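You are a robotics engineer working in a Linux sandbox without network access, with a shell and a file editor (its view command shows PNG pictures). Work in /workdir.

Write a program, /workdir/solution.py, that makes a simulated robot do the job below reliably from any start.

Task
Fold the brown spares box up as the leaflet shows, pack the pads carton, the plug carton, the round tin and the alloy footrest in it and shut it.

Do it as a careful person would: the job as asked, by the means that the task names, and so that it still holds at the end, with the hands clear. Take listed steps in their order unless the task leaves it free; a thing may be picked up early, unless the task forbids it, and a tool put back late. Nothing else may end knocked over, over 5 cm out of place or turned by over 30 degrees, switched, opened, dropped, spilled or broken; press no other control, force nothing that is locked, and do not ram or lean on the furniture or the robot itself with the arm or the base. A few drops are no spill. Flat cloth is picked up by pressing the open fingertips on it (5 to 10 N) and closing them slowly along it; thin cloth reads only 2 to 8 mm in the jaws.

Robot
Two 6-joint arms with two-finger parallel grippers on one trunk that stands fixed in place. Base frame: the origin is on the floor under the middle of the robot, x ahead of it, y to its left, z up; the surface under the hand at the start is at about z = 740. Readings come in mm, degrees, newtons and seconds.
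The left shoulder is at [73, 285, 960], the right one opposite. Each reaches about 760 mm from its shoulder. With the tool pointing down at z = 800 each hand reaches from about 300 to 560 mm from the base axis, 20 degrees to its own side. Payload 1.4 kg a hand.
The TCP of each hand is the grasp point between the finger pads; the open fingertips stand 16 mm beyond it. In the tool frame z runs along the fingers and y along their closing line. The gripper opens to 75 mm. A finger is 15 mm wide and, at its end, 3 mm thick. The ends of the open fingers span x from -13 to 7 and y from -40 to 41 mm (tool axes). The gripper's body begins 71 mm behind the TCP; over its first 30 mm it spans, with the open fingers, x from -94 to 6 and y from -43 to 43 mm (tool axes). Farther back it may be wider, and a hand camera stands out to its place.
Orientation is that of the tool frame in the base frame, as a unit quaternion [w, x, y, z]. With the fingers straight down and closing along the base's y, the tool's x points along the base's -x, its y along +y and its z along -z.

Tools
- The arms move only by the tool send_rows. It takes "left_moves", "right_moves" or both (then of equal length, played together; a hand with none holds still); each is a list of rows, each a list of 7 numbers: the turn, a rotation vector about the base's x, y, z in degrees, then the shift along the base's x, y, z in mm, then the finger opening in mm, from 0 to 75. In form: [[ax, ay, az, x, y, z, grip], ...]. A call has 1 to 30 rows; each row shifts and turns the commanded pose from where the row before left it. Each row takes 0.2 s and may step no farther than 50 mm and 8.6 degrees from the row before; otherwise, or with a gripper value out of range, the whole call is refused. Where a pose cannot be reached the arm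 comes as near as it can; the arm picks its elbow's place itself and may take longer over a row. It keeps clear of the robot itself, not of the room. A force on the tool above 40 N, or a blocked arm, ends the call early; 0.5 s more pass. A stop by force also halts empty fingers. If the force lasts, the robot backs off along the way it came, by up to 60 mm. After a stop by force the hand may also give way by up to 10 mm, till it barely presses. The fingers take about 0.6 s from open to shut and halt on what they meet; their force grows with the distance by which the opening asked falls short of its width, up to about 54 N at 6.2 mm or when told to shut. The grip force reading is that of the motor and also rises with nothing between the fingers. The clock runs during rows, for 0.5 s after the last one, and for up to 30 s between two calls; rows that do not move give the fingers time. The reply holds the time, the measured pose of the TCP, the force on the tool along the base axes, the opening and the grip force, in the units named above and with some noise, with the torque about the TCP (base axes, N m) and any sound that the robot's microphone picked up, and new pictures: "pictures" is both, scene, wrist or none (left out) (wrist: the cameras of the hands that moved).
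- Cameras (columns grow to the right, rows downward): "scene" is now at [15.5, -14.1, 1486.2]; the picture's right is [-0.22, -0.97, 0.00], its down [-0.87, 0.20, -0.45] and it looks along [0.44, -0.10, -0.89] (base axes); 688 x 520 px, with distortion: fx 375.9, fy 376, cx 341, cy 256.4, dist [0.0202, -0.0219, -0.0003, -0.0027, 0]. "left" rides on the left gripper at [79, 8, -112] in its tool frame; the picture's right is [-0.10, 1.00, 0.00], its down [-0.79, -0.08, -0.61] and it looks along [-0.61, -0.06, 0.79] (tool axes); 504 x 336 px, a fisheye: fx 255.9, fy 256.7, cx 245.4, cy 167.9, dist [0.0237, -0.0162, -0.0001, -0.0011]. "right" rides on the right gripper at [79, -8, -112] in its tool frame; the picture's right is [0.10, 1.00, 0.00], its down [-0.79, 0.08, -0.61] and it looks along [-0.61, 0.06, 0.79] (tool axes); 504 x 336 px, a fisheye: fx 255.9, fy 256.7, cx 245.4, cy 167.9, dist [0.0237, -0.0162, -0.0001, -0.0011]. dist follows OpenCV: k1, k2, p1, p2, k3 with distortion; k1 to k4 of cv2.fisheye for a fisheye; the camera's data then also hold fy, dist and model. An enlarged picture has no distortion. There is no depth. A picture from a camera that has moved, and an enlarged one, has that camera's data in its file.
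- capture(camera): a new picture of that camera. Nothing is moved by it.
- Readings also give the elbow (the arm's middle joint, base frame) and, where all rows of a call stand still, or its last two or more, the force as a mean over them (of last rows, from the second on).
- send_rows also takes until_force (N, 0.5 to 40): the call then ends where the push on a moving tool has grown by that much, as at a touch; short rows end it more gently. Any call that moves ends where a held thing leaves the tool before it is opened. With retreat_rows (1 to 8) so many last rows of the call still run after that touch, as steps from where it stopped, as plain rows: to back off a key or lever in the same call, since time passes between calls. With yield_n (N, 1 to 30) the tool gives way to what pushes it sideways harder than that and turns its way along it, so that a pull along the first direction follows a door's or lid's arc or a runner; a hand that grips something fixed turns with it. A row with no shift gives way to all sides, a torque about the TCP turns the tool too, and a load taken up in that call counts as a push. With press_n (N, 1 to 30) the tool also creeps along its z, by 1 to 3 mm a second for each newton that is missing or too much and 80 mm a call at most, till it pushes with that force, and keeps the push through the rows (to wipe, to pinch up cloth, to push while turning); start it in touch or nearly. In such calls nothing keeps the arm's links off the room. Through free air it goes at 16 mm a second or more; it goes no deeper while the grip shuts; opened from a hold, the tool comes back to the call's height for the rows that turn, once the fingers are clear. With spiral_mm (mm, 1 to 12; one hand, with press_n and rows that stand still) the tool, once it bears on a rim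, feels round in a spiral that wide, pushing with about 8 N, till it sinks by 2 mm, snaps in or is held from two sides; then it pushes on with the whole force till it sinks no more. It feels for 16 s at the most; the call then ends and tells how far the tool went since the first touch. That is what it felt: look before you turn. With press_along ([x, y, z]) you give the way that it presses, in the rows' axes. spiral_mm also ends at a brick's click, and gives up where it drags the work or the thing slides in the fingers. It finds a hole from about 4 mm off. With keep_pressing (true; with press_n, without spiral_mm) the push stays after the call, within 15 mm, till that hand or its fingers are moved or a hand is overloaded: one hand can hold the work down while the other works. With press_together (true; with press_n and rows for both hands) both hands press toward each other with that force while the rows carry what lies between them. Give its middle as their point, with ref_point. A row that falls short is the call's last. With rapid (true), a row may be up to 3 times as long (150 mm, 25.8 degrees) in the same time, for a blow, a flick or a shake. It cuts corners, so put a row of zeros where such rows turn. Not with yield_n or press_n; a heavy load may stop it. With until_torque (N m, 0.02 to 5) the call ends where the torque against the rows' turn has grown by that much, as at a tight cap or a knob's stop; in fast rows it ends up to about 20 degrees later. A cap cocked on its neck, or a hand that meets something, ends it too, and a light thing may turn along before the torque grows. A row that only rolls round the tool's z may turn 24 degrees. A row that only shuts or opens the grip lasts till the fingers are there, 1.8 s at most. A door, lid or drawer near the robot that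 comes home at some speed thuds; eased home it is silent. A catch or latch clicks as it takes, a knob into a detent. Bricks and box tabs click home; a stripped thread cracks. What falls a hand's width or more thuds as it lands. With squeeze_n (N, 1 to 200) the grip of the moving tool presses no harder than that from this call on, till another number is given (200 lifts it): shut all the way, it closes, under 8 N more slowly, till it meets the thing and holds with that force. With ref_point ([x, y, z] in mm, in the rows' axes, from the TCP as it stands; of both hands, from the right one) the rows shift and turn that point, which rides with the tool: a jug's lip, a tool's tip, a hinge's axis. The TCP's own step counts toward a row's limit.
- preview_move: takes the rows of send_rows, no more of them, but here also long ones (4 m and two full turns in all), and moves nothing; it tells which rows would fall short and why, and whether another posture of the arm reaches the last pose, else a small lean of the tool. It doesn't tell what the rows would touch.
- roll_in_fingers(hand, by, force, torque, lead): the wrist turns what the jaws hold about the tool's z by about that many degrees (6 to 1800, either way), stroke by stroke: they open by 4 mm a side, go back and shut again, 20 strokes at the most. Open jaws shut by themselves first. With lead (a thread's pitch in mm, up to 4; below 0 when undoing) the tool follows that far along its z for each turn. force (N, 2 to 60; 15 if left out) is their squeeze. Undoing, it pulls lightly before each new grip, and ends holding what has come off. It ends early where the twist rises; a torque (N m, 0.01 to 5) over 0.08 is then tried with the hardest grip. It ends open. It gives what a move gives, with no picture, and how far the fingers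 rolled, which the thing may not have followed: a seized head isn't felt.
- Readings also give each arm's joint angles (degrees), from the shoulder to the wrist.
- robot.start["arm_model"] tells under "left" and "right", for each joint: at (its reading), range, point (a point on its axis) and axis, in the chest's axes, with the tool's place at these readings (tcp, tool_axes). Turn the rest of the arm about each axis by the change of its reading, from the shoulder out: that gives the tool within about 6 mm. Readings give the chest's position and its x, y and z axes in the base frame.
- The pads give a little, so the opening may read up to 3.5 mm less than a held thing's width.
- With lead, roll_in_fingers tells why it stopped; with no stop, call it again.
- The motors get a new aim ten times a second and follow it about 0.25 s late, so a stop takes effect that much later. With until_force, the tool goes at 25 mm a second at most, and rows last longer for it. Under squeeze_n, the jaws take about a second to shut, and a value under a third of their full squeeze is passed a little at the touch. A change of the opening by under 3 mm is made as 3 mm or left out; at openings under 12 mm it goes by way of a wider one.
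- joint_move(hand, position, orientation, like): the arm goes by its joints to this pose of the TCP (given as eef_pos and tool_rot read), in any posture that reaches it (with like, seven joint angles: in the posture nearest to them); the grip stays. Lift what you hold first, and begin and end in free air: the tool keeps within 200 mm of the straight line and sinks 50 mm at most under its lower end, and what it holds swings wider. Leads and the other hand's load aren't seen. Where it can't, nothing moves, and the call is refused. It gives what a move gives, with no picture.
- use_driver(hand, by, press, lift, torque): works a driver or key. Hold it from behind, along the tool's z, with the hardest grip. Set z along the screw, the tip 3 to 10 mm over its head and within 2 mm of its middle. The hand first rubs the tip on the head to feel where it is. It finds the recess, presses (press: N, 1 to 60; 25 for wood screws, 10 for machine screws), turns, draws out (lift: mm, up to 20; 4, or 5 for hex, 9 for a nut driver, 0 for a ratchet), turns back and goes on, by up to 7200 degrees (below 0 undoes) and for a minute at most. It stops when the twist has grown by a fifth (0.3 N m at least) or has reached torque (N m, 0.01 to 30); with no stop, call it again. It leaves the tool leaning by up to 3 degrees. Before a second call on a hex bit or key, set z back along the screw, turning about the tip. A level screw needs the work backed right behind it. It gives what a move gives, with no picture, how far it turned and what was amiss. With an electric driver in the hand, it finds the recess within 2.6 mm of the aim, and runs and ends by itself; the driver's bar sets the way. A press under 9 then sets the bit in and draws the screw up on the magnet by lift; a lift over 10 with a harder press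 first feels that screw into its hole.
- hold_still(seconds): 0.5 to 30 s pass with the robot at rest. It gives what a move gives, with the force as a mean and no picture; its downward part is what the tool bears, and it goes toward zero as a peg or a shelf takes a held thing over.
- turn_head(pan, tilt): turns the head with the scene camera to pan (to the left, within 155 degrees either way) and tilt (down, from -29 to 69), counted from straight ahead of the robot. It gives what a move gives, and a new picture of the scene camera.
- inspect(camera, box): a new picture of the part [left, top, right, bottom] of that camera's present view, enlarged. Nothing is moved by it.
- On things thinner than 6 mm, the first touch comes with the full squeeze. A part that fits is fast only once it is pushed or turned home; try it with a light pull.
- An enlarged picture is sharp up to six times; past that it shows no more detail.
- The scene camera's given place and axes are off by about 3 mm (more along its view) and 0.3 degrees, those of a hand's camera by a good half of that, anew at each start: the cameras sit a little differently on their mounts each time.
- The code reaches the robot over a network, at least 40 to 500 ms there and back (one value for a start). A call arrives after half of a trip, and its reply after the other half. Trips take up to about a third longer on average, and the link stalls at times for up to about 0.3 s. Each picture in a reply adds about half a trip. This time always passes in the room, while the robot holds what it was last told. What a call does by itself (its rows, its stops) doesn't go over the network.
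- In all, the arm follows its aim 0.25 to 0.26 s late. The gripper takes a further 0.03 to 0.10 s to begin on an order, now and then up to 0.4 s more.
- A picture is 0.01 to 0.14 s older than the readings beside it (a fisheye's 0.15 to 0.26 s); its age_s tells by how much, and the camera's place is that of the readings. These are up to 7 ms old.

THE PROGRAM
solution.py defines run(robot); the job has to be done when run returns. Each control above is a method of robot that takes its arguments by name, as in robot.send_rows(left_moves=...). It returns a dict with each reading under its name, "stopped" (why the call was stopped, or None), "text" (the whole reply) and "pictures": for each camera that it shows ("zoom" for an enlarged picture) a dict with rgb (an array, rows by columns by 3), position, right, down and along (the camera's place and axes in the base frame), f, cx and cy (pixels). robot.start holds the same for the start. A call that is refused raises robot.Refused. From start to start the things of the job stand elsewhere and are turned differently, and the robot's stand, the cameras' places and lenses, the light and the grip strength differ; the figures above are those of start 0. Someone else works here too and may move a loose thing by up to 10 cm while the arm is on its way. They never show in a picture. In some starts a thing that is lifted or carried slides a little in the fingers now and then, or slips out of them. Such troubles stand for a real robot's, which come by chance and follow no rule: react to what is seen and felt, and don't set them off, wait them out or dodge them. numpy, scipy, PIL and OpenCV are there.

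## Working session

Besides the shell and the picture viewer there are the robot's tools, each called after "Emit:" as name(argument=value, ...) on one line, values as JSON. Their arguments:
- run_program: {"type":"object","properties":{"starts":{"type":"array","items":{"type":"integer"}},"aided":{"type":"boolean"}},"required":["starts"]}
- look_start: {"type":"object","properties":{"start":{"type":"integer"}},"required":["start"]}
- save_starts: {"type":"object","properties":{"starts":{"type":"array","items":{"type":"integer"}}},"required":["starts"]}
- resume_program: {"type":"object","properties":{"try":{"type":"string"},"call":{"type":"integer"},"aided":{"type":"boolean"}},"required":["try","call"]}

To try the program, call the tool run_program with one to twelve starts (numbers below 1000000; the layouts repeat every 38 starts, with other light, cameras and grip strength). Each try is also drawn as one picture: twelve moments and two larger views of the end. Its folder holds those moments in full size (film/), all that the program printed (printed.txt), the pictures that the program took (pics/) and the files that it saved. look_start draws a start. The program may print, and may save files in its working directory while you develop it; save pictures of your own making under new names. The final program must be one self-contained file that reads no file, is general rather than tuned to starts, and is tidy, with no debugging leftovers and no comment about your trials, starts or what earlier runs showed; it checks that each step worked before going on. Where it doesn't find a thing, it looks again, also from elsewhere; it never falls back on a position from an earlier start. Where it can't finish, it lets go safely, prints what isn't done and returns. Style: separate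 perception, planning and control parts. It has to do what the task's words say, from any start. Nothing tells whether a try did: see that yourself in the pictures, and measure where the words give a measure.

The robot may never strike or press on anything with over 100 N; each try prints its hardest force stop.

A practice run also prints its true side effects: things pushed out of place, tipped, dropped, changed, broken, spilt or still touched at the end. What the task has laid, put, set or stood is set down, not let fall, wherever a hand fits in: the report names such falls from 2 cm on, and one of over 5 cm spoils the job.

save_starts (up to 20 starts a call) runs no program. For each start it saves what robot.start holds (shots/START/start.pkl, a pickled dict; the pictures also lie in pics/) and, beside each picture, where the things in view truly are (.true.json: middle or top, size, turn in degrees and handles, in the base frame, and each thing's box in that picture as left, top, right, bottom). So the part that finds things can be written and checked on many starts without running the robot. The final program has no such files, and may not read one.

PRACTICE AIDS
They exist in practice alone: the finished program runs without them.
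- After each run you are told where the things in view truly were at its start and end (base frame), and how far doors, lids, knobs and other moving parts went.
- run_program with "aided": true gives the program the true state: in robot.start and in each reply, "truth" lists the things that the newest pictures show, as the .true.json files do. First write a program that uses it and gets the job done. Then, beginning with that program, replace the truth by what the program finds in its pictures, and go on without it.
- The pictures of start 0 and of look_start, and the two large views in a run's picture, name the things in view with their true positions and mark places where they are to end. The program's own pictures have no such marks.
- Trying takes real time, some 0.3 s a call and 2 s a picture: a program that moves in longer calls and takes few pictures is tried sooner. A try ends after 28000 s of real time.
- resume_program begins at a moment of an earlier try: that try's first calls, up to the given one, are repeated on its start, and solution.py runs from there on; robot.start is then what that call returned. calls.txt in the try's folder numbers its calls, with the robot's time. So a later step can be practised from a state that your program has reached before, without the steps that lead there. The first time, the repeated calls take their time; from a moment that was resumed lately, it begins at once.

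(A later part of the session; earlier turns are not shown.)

```bash
cd /workdir; cat lib/d_control.py lib/e_eyes.py
```

```text
# ======================================================================
# Control: the two arms
# ======================================================================

STIFFNESS = vec(80, 80, 80, 22, 15, 15)
FRICTION_LAG = vec(0.33, 1.1, 0.8, 0.7, 0.55, 0.55)
WRIST_DELAY = vec(0, 0, 0, 0.17, 0.16, 0.13)
LINK_FLEX = 0.11
MOST_GIVE = 12.0
ROW_TIME = 0.2
TIP = vec(1.5, 0, 16)
STAND = (((-44, 0, -60), 232, 930), ((84, 0, -122), 194, 893))


class Failure(Exception):
    """A step cannot be done or did not work."""


class PoseError:
    """Learns how the true tool pose differs from the one read: joint offsets, sag, play, and the seat of base and hand."""

    SPREADS = np.r_[[1.5] * 6, 0.01, 0.08, 0.12, 0.25, 0.4, 0.2, [0.05] * 6, [2.5] * 3, [0.25] * 3, [6.0] * 3,
                    0.4, 0.6, 0.3]
    TYPICAL = np.r_[[0.0] * 6, 0, 0.03, 0.1, 0.35, 0.4, 0, -0.14, -0.03, 0, 0, -0.13, -0.1, [0.0] * 9, 0, -1.1, 0]
    MASSES = ((1, 1, vec(0, 0, 132), 1.5), (2, 2, vec(122, 0, 55), 1.0), (3, 3, vec(50, 0, 20), 0.5),
              (4, 4, vec(0, 0, -40), 0.4), (5, 4, vec(80, 0, -50), 0.7))

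    def __init__(self, kin):
        self.kin = kin
        self.mean, self.cov = self.TYPICAL.copy(), np.diag(self.SPREADS ** 2)

    def gravity(self, q):
        motions, torques = self.kin.links(q), np.zeros(6)
        for link, origin, offset, mass in self.MASSES:
            centre = apply(motions[link], self.kin.points[origin] + offset)
            for j in range(link + 1):
                axis, arm = motions[j][:3, :3] @ self.kin.axes[j], centre - apply(motions[j], self.kin.points[j])
                torques[j] += (axis[1] * arm[0] - axis[0] * arm[1]) * 9.81e-3 * mass
        return torques

    def basis(self, q, heading):
        jac, tool = self.kin.jacobian(q), self.kin.forward(q)
        swing = np.radians(np.cross(np.eye(3), tool[:3, 3] - self.kin.base)).T
        return np.c_[jac, jac * self.gravity(q), jac * heading, np.kron(np.eye(2), tool[:3, :3]),
                     np.block([[np.eye(3), swing], [np.zeros((3, 3)), np.eye(3)]])]

    def true_pose(self, q, heading):
        """The joints' share of the error is applied exactly, the seats' share to first order."""
        m = self.mean
        tool = self.kin.forward(q + m[:6] + m[6:12] * self.gravity(q) + m[12:18] * heading)
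        return frame(pos=m[24:27]) @ about(self.kin.base, m[27:30], 1.0) @ tool @ frame(turn(m[21:24]), m[18:21])

    def spreads(self, q):
        basis = self.basis(q, np.zeros(6))
        variance = np.diag(basis @ self.cov @ basis.T)
        return np.sqrt(variance[:3].max()) + 1.0, np.sqrt(variance[3:].max()) + 0.3

    def learn(self, q, heading, seen, cov, centre, doubt):
        """seen: the tool's pose as a picture of the box gives it; doubt: covariance of the box's x, y and yaw.
        Returns the box's share of the miss, and the doubt that is left."""
        expected, size = self.true_pose(q, heading), len(self.mean)
        miss = np.r_[seen[:3, 3] - expected[:3, 3], rotvec(seen[:3, :3] @ expected[:3, :3].T)]
        swing = np.r_[np.radians(np.cross(Z, seen[:3, 3] - centre)), Z]
        basis = np.c_[self.basis(q, heading), -np.eye(6)[:, :2], -swing]
        prior = block_diag(self.cov, doubt)
        noise = cov + np.diag([0.6 ** 2] * 3 + [0.12 ** 2] * 3)
        gain = prior @ basis.T @ np.linalg.inv(basis @ prior @ basis.T + noise)
        step, left = gain @ miss, prior - gain @ basis @ prior
        self.mean, self.cov, self.miss = self.mean + step[:size], left[:size, :size], miss
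        return step[size:], left[size:, size:]


def read_pose(reply, name):
    w, x, y, z = reply[name + "_tool_rot"]
    return frame(Rotation.from_quat([x, y, z, w]).as_matrix(), reply[name + "_eef_pos"])


class Arm:
    """One arm's state: what it was told (aim), what it is meant to reach (goal) and where it truly is (pose)."""

    def __init__(self, name, start):
        self.name, self.side = name, 1 if name == "left" else -1
        self.kin = Kinematics(start["arm_model"][name], vec(*start["chest position"]))
        self.error = PoseError(self.kin)
        self.mount = inverse(read_pose(start, name)) @ View(start["pictures"][name]).given
        self.heading, self.trim = np.zeros((2, 6))
        self.q = self.kin.solve(read_pose(start, name))[0]
        self.read(start)
        self.grip = float(np.clip(self.opening, 0, 75))
        self.forget_aim()

    def read(self, reply):
        q = self.kin.solve(read_pose(reply, self.name))[0]
        self.heading = np.clip(self.heading + (q - self.q) / 0.4, -1, 1)
        self.q, self.opening = q, reply[self.name + "_opening"]
        self.force, self.squeeze = vec(*reply[self.name + "_ft_force"]), reply[self.name + "_finger_force"]
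        if self.name + "_joint angles" in reply:
            self.posture = list(reply[self.name + "_joint angles"])

    def forget_aim(self):
        """After a stop the robot holds the pose that it has reached."""
        self.aim, self.goal_q, self.goal = self.kin.forward(self.q), self.q, self.pose
        self.lead, self.push = np.zeros((2, 6))

    @property
    def pose(self):
        return self.error.true_pose(self.q, self.heading)

    def point(self, at):
        """Where a point of the tool truly is, with the links bent by the present push."""
        return apply(self.error.true_pose(self.q - LINK_FLEX * self.give(self.q, self.push), self.heading), at)

    def joints_for(self, pose):
        """The readings at which the tool truly has this pose."""
        wanted = pose
        for _ in range(3):
            q, margin = self.kin.solve(wanted)
            wanted = pose @ inverse(self.error.true_pose(q, np.zeros(6))) @ self.kin.forward(q)
        return self.kin.solve(wanted)

    def margin(self, pose):
        """Above 0 if the arm reaches the pose without meeting a joint's limit or the robot's stand."""
        q, margin = self.joints_for(pose)
        for point, front, top in STAND:
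            x, _, z = apply(self.kin.forward(q), point)
            margin = min(margin, max(x - front, z - top) / 2)
        return margin

    def hulls(self, pose, opening):
        """Hand and arm as convex point sets, with the tool at this pose."""
        return [apply(pose, part) for part in hand_parts(opening)] + arm_parts(self.kin, self.kin.solve(pose)[0])

    def give(self, q, push):
        """By how many degrees the joints yield while the tool exerts this force (N) and torque (N m)."""
        jac = self.kin.jacobian(q)
        give = np.degrees((np.degrees(jac[:3].T @ push[:3]) / 1000 + jac[3:].T @ push[3:]) / STIFFNESS)
        return give / max(1.0, np.abs(give).max() / MOST_GIVE)

    def shortfall(self, play=2.0):
        """By how far the fingertips fall short of their goal, and the further push that would make up for it."""
        short = apply(self.goal, TIP) - self.point(TIP)
        lever = self.goal[:3, :3] @ TIP
        jac = self.kin.jacobian(self.q)
        swing = np.degrees(jac[:3]) + np.cross(jac[3:].T, lever).T
        force = np.linalg.solve(swing / STIFFNESS @ swing.T / 1000, short - np.clip(short, -play, play))
        return np.linalg.norm(short), np.r_[force, np.cross(lever, force) / 1000]

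    def sample(self, steps, speed):
        """Joint angles, opening and push for each row along straight legs between the waypoints."""
        samples, pose, grip, push = [], self.goal, self.grip, self.push
        for step in steps:
            shift, angle = distance(pose, step.pose)
            target = grip if step.grip is None else step.grip
            count = int(np.ceil(max(shift / (ROW_TIME * speed), angle / min(6.0, 0.06 * speed), abs(target - grip) / 25,
                                    np.linalg.norm((step.push - push)[:3]) / 4, step.wait / ROW_TIME, 0.5) - 1e-6))
            for share in np.arange(1, count + 1) / count:
                q, margin = self.joints_for(blend(pose, step.pose, share))
                if margin < -1:
                    raise Failure("the %s arm cannot reach %s" % (self.name, np.round(step.pose[:3, 3])))
                samples.append((q, grip + (target - grip) * share, push + (step.push - push) * share))
            pose, grip, push = step.pose, target, step.push
        return samples

    def swing(self, poses, grip, speed):
        """Samples that go from pose to pose by the joints."""
        samples, q = [], self.goal_q
        for pose in poses:
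            target, margin = self.joints_for(pose)
            if margin < -1:
                raise Failure("the %s arm cannot reach %s" % (self.name, np.round(pose[:3, 3])))
            shift, angle = distance(self.kin.forward(q), self.kin.forward(target))
            count = int(max(shift / (ROW_TIME * speed), angle / 7, np.abs(target - q).max() / 7)) + 1
            samples += [(q + (target - q) * share, grip, np.zeros(6)) for share in np.arange(1, count + 1) / count]
            q = target
        return samples

    def rows(self, samples):
        """The samples as rows, led ahead by the friction's lag, the wrist's delay and the yield under the push."""
        rows, samples = [], samples + samples[-1:]
        for n, (q, self.grip, self.push) in enumerate(samples):
            rate = (samples[min(n + 1, len(samples) - 1)][0] - self.goal_q) / (2 * ROW_TIME)
            self.lead = np.clip(self.lead + (q - self.goal_q) / 0.15, -1, 1)
            self.goal_q = q
            command = q + FRICTION_LAG * self.lead + WRIST_DELAY * rate + self.trim
            command += (1 + LINK_FLEX) * self.give(q, self.push)
            aim = self.kin.forward(np.clip(command, *self.kin.limits.T))
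            row = np.r_[rotvec(aim[:3, :3] @ self.aim[:3, :3].T), aim[:3, 3] - self.aim[:3, 3]]
            row /= max(1.0, np.linalg.norm(row[:3]) / 8.55, np.linalg.norm(row[3:]) / 49.5)
            self.aim = frame(turn(row[:3]) @ self.aim[:3, :3], self.aim[:3, 3] + row[3:])
            rows.append([*map(float, row), float(np.clip(self.grip, 0, 75))])
        self.goal = self.error.true_pose(self.goal_q, np.zeros(6))
        return rows


class Step:
    """A waypoint: true tool pose, finger opening (None: unchanged), the force that the tool's point at pushes with
    (or force and torque about the TCP), and the least time for the leg."""

    def __init__(self, pose, grip=None, push=(0, 0, 0), at=(0, 0, 16), wait=0.0):
        self.pose, self.grip, self.wait = pose, grip, wait
        self.push = push if len(push) == 6 else np.r_[push, np.cross(pose[:3, :3] @ at, push) / 1000]


class Rig:
    """Sends paths to the robot and keeps both arms' state."""

    def __init__(self, robot):
        self.robot = robot
        self.left, self.right = Arm("left", robot.start), Arm("right", robot.start)
        self.arms = (self.left, self.right)
        self.reply = robot.start

    def other(self, arm):
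        return self.right if arm is self.left else self.left

    def take(self, reply):
        self.reply = reply
        for arm in self.arms:
            if arm.name + "_eef_pos" in reply:
                arm.read(reply)
        return reply

    def move(self, arm, *steps, **options):
        return self.move_both({arm: steps}, **options)

    def move_both(self, paths, speed=150.0, free=False, **options):
        """Follow the waypoints at speed mm a second; free: they end in free air, where the miss trims the joints.
        Returns why the robot stopped early, or None."""
        return self.play({arm: arm.sample([s if isinstance(s, Step) else Step(s) for s in steps], speed)
                          for arm, steps in paths.items()}, free, **options)

    def follow(self, arm, steps, speed=80.0, within=5.5, most=8.0):
        """Go from waypoint to waypoint against a load that is not well known: push on by what the arm falls short."""
        extra = np.zeros(6)
        for step in steps:
            for _ in range(2):
                stop = self.move(arm, Step(step.pose, step.grip, step.push + extra, wait=step.wait), speed=speed)
                if self.trace: self.trace(extra)  # dev
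                if stop:
                    return stop
                short, push = arm.shortfall()
                extra = 0.8 * extra + 0.8 * push
                extra /= max(1.0, np.linalg.norm(extra[:3]) / most)
                if short < within:
                    break
            if short > 3 * within:
                return "blocked"
        return None

    trace = None  # dev

    def play(self, plans, free=False, **options):
        length = max(len(samples) for samples in plans.values())
        for part in np.array_split(np.arange(length), int(np.ceil(length / 29))):
            moves = {arm.name + "_moves": arm.rows([samples[min(n, len(samples) - 1)] for n in part])
                     for arm, samples in plans.items()}
            reply = self.take(self.robot.send_rows(**moves, **options))
            if reply["stopped"]:
                for arm in self.arms:
                    arm.forget_aim()
                return reply["stopped"]
            if "out of reach" in reply["text"]:
                log("OUT OF REACH", [v for k, v in reply.items() if "out of reach" in k])  # dev
                return self.hold_measured(plans)
        for arm in plans if free else ():
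            arm.trim = np.clip(arm.trim + 0.3 * np.clip(arm.goal_q - arm.q, -0.8, 0.8), -1.0, 1.0)
        return None

    def hold_measured(self, arms, rise=15.0):
        """After a call that fell short the aim is not known: set it anew a little above the present pose."""
        for arm in arms:
            pose = frame(pos=Z * rise) @ arm.kin.forward(arm.q)
            x, y, z, w = Rotation.from_matrix(pose[:3, :3]).as_quat()
            try:
                self.take(self.robot.joint_move(hand=arm.name, position=pose[:3, 3].tolist(), orientation=[w, x, y, z],
                                                like=arm.posture))
            except self.robot.Refused as refusal:
                log("REFUSED", refusal)  # dev
                pose = arm.kin.forward(arm.q)
            arm.forget_aim()
            arm.aim = pose
        return "out of reach"


# ======================================================================
# Looking: the cameras, tied to one world frame
# ======================================================================

DOWN = np.diag([-1.0, 1.0, -1.0])


class Eyes:
    """Takes pictures. The world frame is the scene camera's, levelled on the flat blank."""

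    def __init__(self, rig):
        self.rig, self.robot = rig, rig.robot
        self.level, self.box, self.doubt = np.eye(4), None, np.zeros((3, 3))
        self.overview = View(rig.robot.start["pictures"]["scene"])

    def scene(self, reply=None):
        reply = reply or self.robot.capture(camera="scene")
        self.overview = View(reply["pictures"]["scene"])
        self.overview.pose = self.level @ self.overview.given
        return self.overview

    def zoom(self, points, margin=8):
        """An enlarged scene picture that holds the points."""
        self.overview.pose = self.level @ self.overview.given
        pixels = self.overview.project(points)
        low = np.maximum(pixels.min(0) - margin, 0)
        high = np.minimum(pixels.max(0) + margin, self.overview.size - 1)
        view = View(self.robot.inspect(camera="scene", box=[int(v) for v in (*low, *high)])["pictures"]["zoom"])
        view.pose = self.level @ view.given
        return view

    def wrist(self, arm):
        view = View(self.robot.capture(camera=arm.name)["pictures"][arm.name])
        view.pose = arm.pose @ arm.mount
        return view

    def robot_hulls(self, viewer=None):
        """Convex point sets that cover both arms, without the camera that is looking."""
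        hulls = []
        for arm in self.rig.arms:
            parts = hand_parts(arm.opening)
            hulls += [apply(arm.pose, part) for part in (parts[:3] if arm is viewer else parts)]
            if arm is not viewer:
                hulls += arm_parts(arm.kin, arm.q)
        return hulls

    def blocker(self, viewer=None, margin=4.0):
        hulls = self.robot_hulls(viewer)
        fixed = None if viewer is None else (viewer.pose @ viewer.mount)[:3, 3]

        def blocked(points, eye):
            if fixed is not None:
                return hidden_by(hulls, points + fixed - eye, fixed, margin)
            return hidden_by(hulls, points, eye, margin) | (points[:, 0] < PLATE_SHADOW)
        return blocked

    def level_on(self, box):
        """Take the flat blank as the measure of the bench's height and tilt. Returns the Box."""
        view = self.zoom(box_points(box))
        fit = Fit(view, box, dict(x=10, y=10, yaw=3, z=5, roll=0.3, pitch=0.3), blocked=self.blocker()).run(18)
        if fit.support < 0.7:
            raise Failure("the flat blank is not seen clearly")
        eye, centre = view.pose[:3, 3], fit.box.pose[:3, 3]
        x, y, _ = centre + (centre - eye) * (TABLE_Z - centre[2]) / (centre[2] - eye[2])
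        flat = Box(x, y, fit.box["yaw"])
        self.level = flat.pose @ inverse(fit.box.pose) @ self.level
        self.box = flat
        return flat

    def touched(self, shift=14.0, angle=3.0):
        """The box may have slid by about this much."""
        self.doubt = np.diag(np.maximum(np.diag(self.doubt), vec(shift, shift, angle) ** 2))

    def look(self, arm, **folds):
        """From one wrist picture, update the box and the arm's pose error. folds: for the creases that have been
        worked, the least and greatest likely angle. Returns whether the picture served."""
        view, box, blocked, pivot = self.wrist(arm), self.box, self.blocker(arm), arm.pose[:3, 3]
        shift, angle = arm.error.spreads(arm.q)
        reach = min(30.0, 8 + 1.2 * shift + 6 * angle)
        slide, swing = self.doubt[0, 0] ** 0.5, self.doubt[2, 2] ** 0.5
        spreads = (2 * np.hypot(shift, slide), 2 * np.hypot(angle, swing))
        skip = [n for name in folds for n in carried(name)]
        if slide > 3:
            view.pose = inverse(Fit(view, box, blocked=blocked, skip=skip).locate(3 * slide, 3 * swing)) @ view.pose
        if folds:
            view.pose, reach = Fit(view, box, {}, spreads, blocked, pivot, skip).run(reach).camera, 4.0
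            for name, (low, high) in folds.items():
                box = box.changed(**{name: Fit(view, box, blocked=blocked).scan(name, np.arange(low, high + 1, 2.0))})
        bent = {name: 2.0 for name in PANELS if abs(box[name]) > 1 or name in folds}
        self.fit = fit = Fit(view, box, bent, spreads, blocked, pivot).run(reach)
        if fit.support < 0.7 or fit.count < 40:
            return False
        step, self.doubt = arm.error.learn(arm.q, arm.heading, fit.camera @ inverse(arm.mount), fit.cov[-6:, -6:],
                                           box.pose[:3, 3], self.doubt)
        self.box = fit.box.changed(x=box["x"] + step[0], y=box["y"] + step[1], yaw=box["yaw"] + step[2])
        arm.goal = arm.error.true_pose(arm.goal_q, np.zeros(6))
        return True


def box_points(box, names=PANELS):
    frames = box.frames()
    return np.concatenate([apply(frames[n], np.c_[PANELS[n].outline, np.zeros(len(PANELS[n].outline))]) for n in names])
```

```bash
cd /workdir; cat lib/f_plan.py lib/g_hands.py
```

```text
# ======================================================================
# Planning: hand poses and paths, worked out from the box as it is seen
# ======================================================================

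def hand(yaw, lean, tip, at=TIP):
    """A tool pose with its point at on tip; lean: the direction that the fingers point to, and how far from down."""
    rot = turn(vec(sind(lean[0]), -cosd(lean[0]), 0), lean[1]) @ turn(Z, yaw) @ DOWN
    return frame(rot, vec(*tip) - rot @ at)


def raised(pose, height):
    return frame(pos=Z * height) @ pose


def drawn_back(pose, length):
    return pose @ frame(pos=-Z * length)


def free_way(arm, target, grip, obstacles, speed):
    """Samples that take the arm to the target clear of the obstacles, over the top where need be."""
    def room(q):
        hulls = arm.hulls(arm.error.true_pose(q, np.zeros(6)), max(grip, arm.grip))
        return min(clearance(hulls, obstacles, 25.0), min(hull[:, 2].min() for hull in hulls[:5]) - TABLE_Z)

    needed = min(room(arm.goal_q), room(arm.joints_for(target)[0]), 25.0) - 3
    best = None
    for height in (0, 120, 190, 260, 330):
        lifted = [raised(pose, TABLE_Z + height - pose[2, 3]) for pose in (arm.goal, target)
                  if pose[2, 3] < TABLE_Z + height - 10]
        samples = arm.swing([pose for pose in lifted if arm.margin(pose) > 0] + [target], grip, speed)
        least = min(room(q) for q, _, _ in samples)
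        if least >= needed:
            return samples
        if best is None or least > best[0]:
            best = least, samples
    if best[0] <= 0 < needed:
        raise Failure("the %s arm finds no free way" % arm.name)
    return best[1]


def crease_moment(angle, length):
    """What a crease of this length resists with (N mm) when first bent to this angle."""
    return length / 167 * min(13.0 * angle, 250.0)


class Straddle:
    """The jaws across a crease whose inner panel lies on the bench: u runs outward from the crease, z up from the
    bench, and lean tips the hand inward. The hand camera is on the side that camera (a world direction) names, and
    tilt tips the hand to that side."""

    def __init__(self, box, name, along, camera, tilt=0.0):
        panel = PANELS[name]
        side = np.cross(Z, panel.outward)
        place = frame(np.c_[panel.outward, side, Z], panel.hinge * (1, 1, 0) + np.abs(side) * along)
        self.frame = box.frames()[panel.parent] @ place
        self.depth = {"inner": 50.9, "top": 57.6}.get(name, panel.depth)
        self.axis, self.length = -self.frame[:3, 1], np.linalg.norm(panel.outline[0] - panel.outline[-1])
        self.sense = np.sign(self.frame[:3, 1] @ camera)
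        self.rot = turn(Z, -90 * self.sense) @ DOWN @ turn(Y, -tilt)
        self.tip = TIP + X * 4.5 * (tilt > 0)

    def pose(self, lean, u, z, at):
        rot = turn(Y, -lean) @ self.rot
        return self.frame @ frame(rot, vec(u, 0, z) - rot @ at)

    def heel(self, opening):
        """The inner fingertip's outer corner, in the tool frame."""
        return self.tip - Y * self.sense * (opening / 2 + 3)

    def standing(self, lean, inset, opening, press=0.0, height=CARD, grip=None, wait=0.0, both=False, inward=0.0):
        """The inner fingertip on the inner panel, its heel inset from the crease; both: the press is shared."""
        heel, push = self.heel(opening), -Z * press - self.frame[:3, 0] * inward
        return Step(self.pose(lean, -inset, height, heel), grip, push, self.tip if both else heel, wait)

    def span(self, lean, inset, start):
        """The opening while the outer pad carries the panel's edge along from the angle start."""
        rise = min(self.depth * sind(start) + inset * sind(lean), 0.9 * self.depth)
        return np.sqrt(self.depth ** 2 - rise ** 2) + inset * cosd(lean) - 3

    def greatest_lean(self, arm, wanted):
        for lean in range(20, wanted + 1, 2):
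            if min(arm.margin(self.standing(lean, *place).pose) for place in ((18, 45), (6, 3))) < 3:
                return lean - 2
        return wanted


def ear_grip(box, name, angle, sense, tilt):
    """The jaws on an ear's top edge; sense 1 has the hand camera beyond the ear's free end, -1 over its crease."""
    panel = PANELS[name]
    down, outward = -PANELS[panel.parent].outward, panel.outward
    rot = np.c_[outward * sense, np.cross(down, outward * sense), down] @ turn(Y, -tilt)
    place, rest = (box.changed(**{panel.parent: side, name: angle}).frames()[name]
                   for side in (84, np.interp(angle, (0, 60), (box[panel.parent], 82))))
    rot, spot = place[:3, :3] @ rot, apply(rest, -down * 123 + outward * 120 + Z * CARD / 2)
    torque = place[:3, :3] @ panel.axis * crease_moment(angle, 48) / 1000
    return Step(frame(rot, spot - rot @ TIP), None, np.r_[0, 0, 0, torque])


FRONT_GRIP = -45.0
PALM = vec(-90, 0, -71)


def front_path(box):
    """Three lists of waypoints: the shut fingers go under the front strip; they raise the wall; the outer finger backs
    the wall while the inner one rolls the strip over the ears and down."""
    jaw = Straddle(box, "front", FRONT_GRIP, -X)

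    def step(u, z, lean, opening, inward, down):
        pose = jaw.pose(lean, u, z, jaw.heel(max(opening, 9 * (u < 0)) - 3))
        return Step(pose, opening, -jaw.frame[:3, 0] * inward - Z * down, jaw.heel(opening), 0.4)

    def on_inner(front, top, inner, reach):
        place = box.changed(front=front, top=top, inner=inner).frames()["inner"]
        return apply(inverse(jaw.frame) @ place, PANELS["inner"].hinge * Y - Y * reach)[::2]
    bend = box["inner"] + 8
    # the inner fingertip's place; lean and opening; the push inward and down
    enter = (125, 70, -48, 0, 0, 0), (125, 14, -48, 0, 0, 0), (95, 7, -48, 0, 0, 0), (72, 6, -48, 0, 0, 0)
    rise = ((62, 8, -48, 0, 3, -1), (57, 18, -48, 0, 3, -3), (50, 32, -48, 0, 3, -3), (39, 45, -48, 0, 3, -2),
            (28, 53, -48, 0, 3, 0), (*on_inner(62, 3, bend, 12), -48, 0, 3, 0))
    roll = ((*on_inner(68, 4, bend + 2, 24), -50, 36, 3, 1), (*on_inner(82, 7, bend + 10, 26), -42, 38, 4, 3),
            (*on_inner(90, 15, 70, 28), -32, 36, 5, 6), (*on_inner(90, 28, 72, 30), -20, 36, 5, 9),
            (*on_inner(90, 40, 75, 32), -8, 36, 4, 13), (*on_inner(90, 52, 78, 34), -2, 33, 3, 16),
            (*on_inner(90, 65, 80, 36), 0, 29, 2, 17))
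    shut = (-21, 26, 0, 20, 1, 13), (-11, 22, 0, 9, 0, 8)
    return [[step(*row) for row in rows] for rows in (enter, rise, roll, shut)]


def hem_press(box, tip, rise, press, grip):
    """The jaws, their tip left in its place on the double wall, tipped along the wall till the palm is at this height."""
    reach = PALM - TIP
    level = np.degrees(np.arcsin((TABLE_Z + rise - tip[2]) / np.linalg.norm(reach)))
    rot = Straddle(box, "front", 0, -X, level - np.degrees(np.arctan(reach[2] / reach[0]))).pose(0, 0, 0, TIP)[:3, :3]
    return Step(frame(rot, tip - rot @ TIP), grip, -Z * press, PALM, 0.4)


def lid_touch(box, back, lid, reach, lean, push=1.2):
    """The shut fingertips on the outside of the lid, reach from its crease, or of the flap if the lid ends before."""
    jaw, name = Straddle(box, "back", 0, -X), "lid" if reach < PANELS["lid"].depth else "flap"
    place = box.changed(back=back, lid=lid, flap=box["flap"] + 8).frames()[name]
    u, _, z = apply(inverse(jaw.frame) @ place, (PANELS["lid"].hinge + Y * reach) * Y)
    return Step(jaw.pose(lean, u, z, jaw.heel(0)), 0, place[:3, 2] * push)


# ======================================================================
# The job: moving about, looking and shifting the box
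# ======================================================================

PARK = {"left": frame(DOWN, (250, 520, 1000)), "right": frame(DOWN, (250, -480, 1000))}
SURVEY = {"left": ((-20, (0, 15), (20, 120, 110)), (-80, (-90, 30), (-20, 20, 80)),
                   (30, (0, 10), (-40, 200, 80)), (-90, (0, 25), (-120, 60, 70))),
          "right": ((40, (40, 20), (-30, -80, 110)), (90, (0, 30), (-120, 0, 70)),
                    (90, (90, 35), (0, -60, 80)), (0, (60, 25), (-40, -140, 80)))}


class Worker:
    """The robot at the bench: what all steps of the job share."""

    def __init__(self, robot):
        self.rig = Rig(robot)
        self.eyes = Eyes(self.rig)
        self.left, self.right = self.rig.arms

    @property
    def box(self):
        return self.eyes.box

    def obstacles(self, arm):
        other = self.rig.other(arm)
        return other.hulls(other.pose, other.opening) + (self.box.slabs() if self.box else [])

    def travel(self, arm, pose, grip=None, speed=200.0):
        samples = free_way(arm, pose, arm.grip if grip is None else grip, self.obstacles(arm), speed)
        if self.rig.play({arm: samples}, free=True):
            raise Failure("the %s arm was stopped on its way" % arm.name)

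    def park(self, arm):
        if distance(arm.goal, PARK[arm.name])[0] > 30:
            self.travel(arm, PARK[arm.name])

    def look(self, arm, **folds):
        self.eyes.touched(5.0, 1.5)
        ok = self.eyes.look(arm, **folds)
        seen(self.eyes, arm, ok, folds)  # dev
        return ok

    def find_box(self):
        self.rig.move_both({arm: [PARK[arm.name]] for arm in self.rig.arms}, speed=220)
        box, _ = find_blank(self.eyes.scene(self.rig.take(self.rig.robot.turn_head(pan=12, tilt=62))))
        self.eyes.level_on(box)

    def survey(self, arm):
        """Learn the arm's pose error from several views of the blank."""
        for yaw, lean, tip in SURVEY[arm.name]:
            pose = self.box.pose @ hand(yaw, lean, tip)
            if arm.margin(pose) > 2:
                self.travel(arm, pose)
                ok = self.eyes.look(arm)
                seen(self.eyes, arm, ok)  # dev

    def drag(self, spots, goal):
        """Slide the box to the goal under the open fingertips of one hand, or of both, which can turn it."""
        stands, shifts = {}, {}
        for arm, spot in spots.items():
            shifts[arm] = apply(goal.pose, spot) - apply(self.box.pose, spot)
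            options = [hand(yaw, (yaw, lean), apply(self.box.pose, spot) + Z * lean / 10)
                       for lean in (0, 10, 20, 30)[2 * len(spots) - 2:] for yaw in (-60 * arm.side, -35 * arm.side)]
            stands[arm] = max(options, key=lambda pose: min(10, arm.margin(raised(pose, 75)),
                                                            arm.margin(frame(pos=shifts[arm] + Z * 75) @ pose)))
            self.travel(arm, raised(stands[arm], 75), 75)
        self.rig.move_both({arm: [raised(pose, 8)] for arm, pose in stands.items()}, speed=120)
        self.rig.move_both({arm: [raised(pose, 2), Step(pose, push=-Z * 11, wait=0.8)] for arm, pose in stands.items()}, speed=50)
        first, rest = {arm: arm.point(TIP) for arm in spots}, dict(shifts)
        for _ in range(3):
            paths = {}
            for arm in spots:
                push = 11 * (0.5 * rest[arm] / max(3.0, np.linalg.norm(rest[arm])) - Z)
                before, stands[arm] = stands[arm], frame(pos=rest[arm]) @ stands[arm]
                paths[arm] = [Step(before, push=push), Step(stands[arm], push=push), Step(stands[arm], push=push, wait=0.4)]
            self.rig.move_both(paths, speed=80)
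            rest = {arm: (shifts[arm] - arm.point(TIP) + first[arm]) * (1, 1, 0) for arm in spots}
            tell(self.rig, " drag %s" % np.round(list(rest.values())).tolist())  # dev
            if all(rest[arm] @ unit(shifts[arm]) < 5 for arm in spots):
                break
        ends = {arm: frame(pos=(arm.point(TIP) - apply(pose, TIP)) * (1, 1, 0)) @ pose for arm, pose in stands.items()}
        self.rig.move_both({arm: [Step(end, push=-Z * 8), end, raised(end, 8), raised(end, 75)] for arm, end in ends.items()},
                           speed=120, free=True)
        tell(self.rig, "dragged")  # dev
        x, y, _ = goal.pose[:3, 3] - np.mean(list(rest.values()), axis=0)
        self.eyes.box = goal.changed(x=x, y=y)
        self.eyes.touched(angle=3.0 + len(spots))
        self.look(next(iter(spots)))

    def bring(self, x, y, within=12.0, yaw=None):
        """Shift the box to this place and, if a yaw is given, turn it to that."""
        for _ in range(4):
            box = self.box
            away = np.hypot(x - box["x"], y - box["y"])
            if yaw is not None and abs(wrap(yaw - box["yaw"])) > 5 and away < 90:
                middle = Y * 105 * (box["front"] > 45) + Z * CARD
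                self.drag({self.left: middle + Y * 115, self.right: middle - Y * 110}, box.changed(x=x, y=y, yaw=yaw))
            elif away > within:
                arm = self.left if y + box["y"] > 0 else self.right
                self.park(self.rig.other(arm))
                self.drag({arm: vec(-10, 20 * arm.side, CARD)}, box.changed(x=x, y=y))

    def bear(self, arm, steps, press, along=-Z, **options):
        """Follow the steps while the robot keeps the tool bearing down with press; its aim drifts by that."""
        return self.rig.move(arm, *steps, press_n=float(press), press_along=along.tolist(), **options)

    def hold(self, arm, pose, press):
        """Set the shut fingertips down on the card and keep it pressed to the bench."""
        self.travel(arm, raised(pose, 25), 0)
        self.rig.move(arm, raised(pose, 8), speed=80)
        self.bear(arm, [Step(pose, push=-Z * force, wait=0.6) for force in (3, press - 8, press - 8)], press,
                  speed=40, keep_pressing=True)
        tell(self.rig, "hold", arm, self.box.pose)  # dev

    def lift_off(self, arm, height=70.0):
        self.rig.hold_measured([arm], 10)
        self.rig.move(arm, raised(arm.pose, height))
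```

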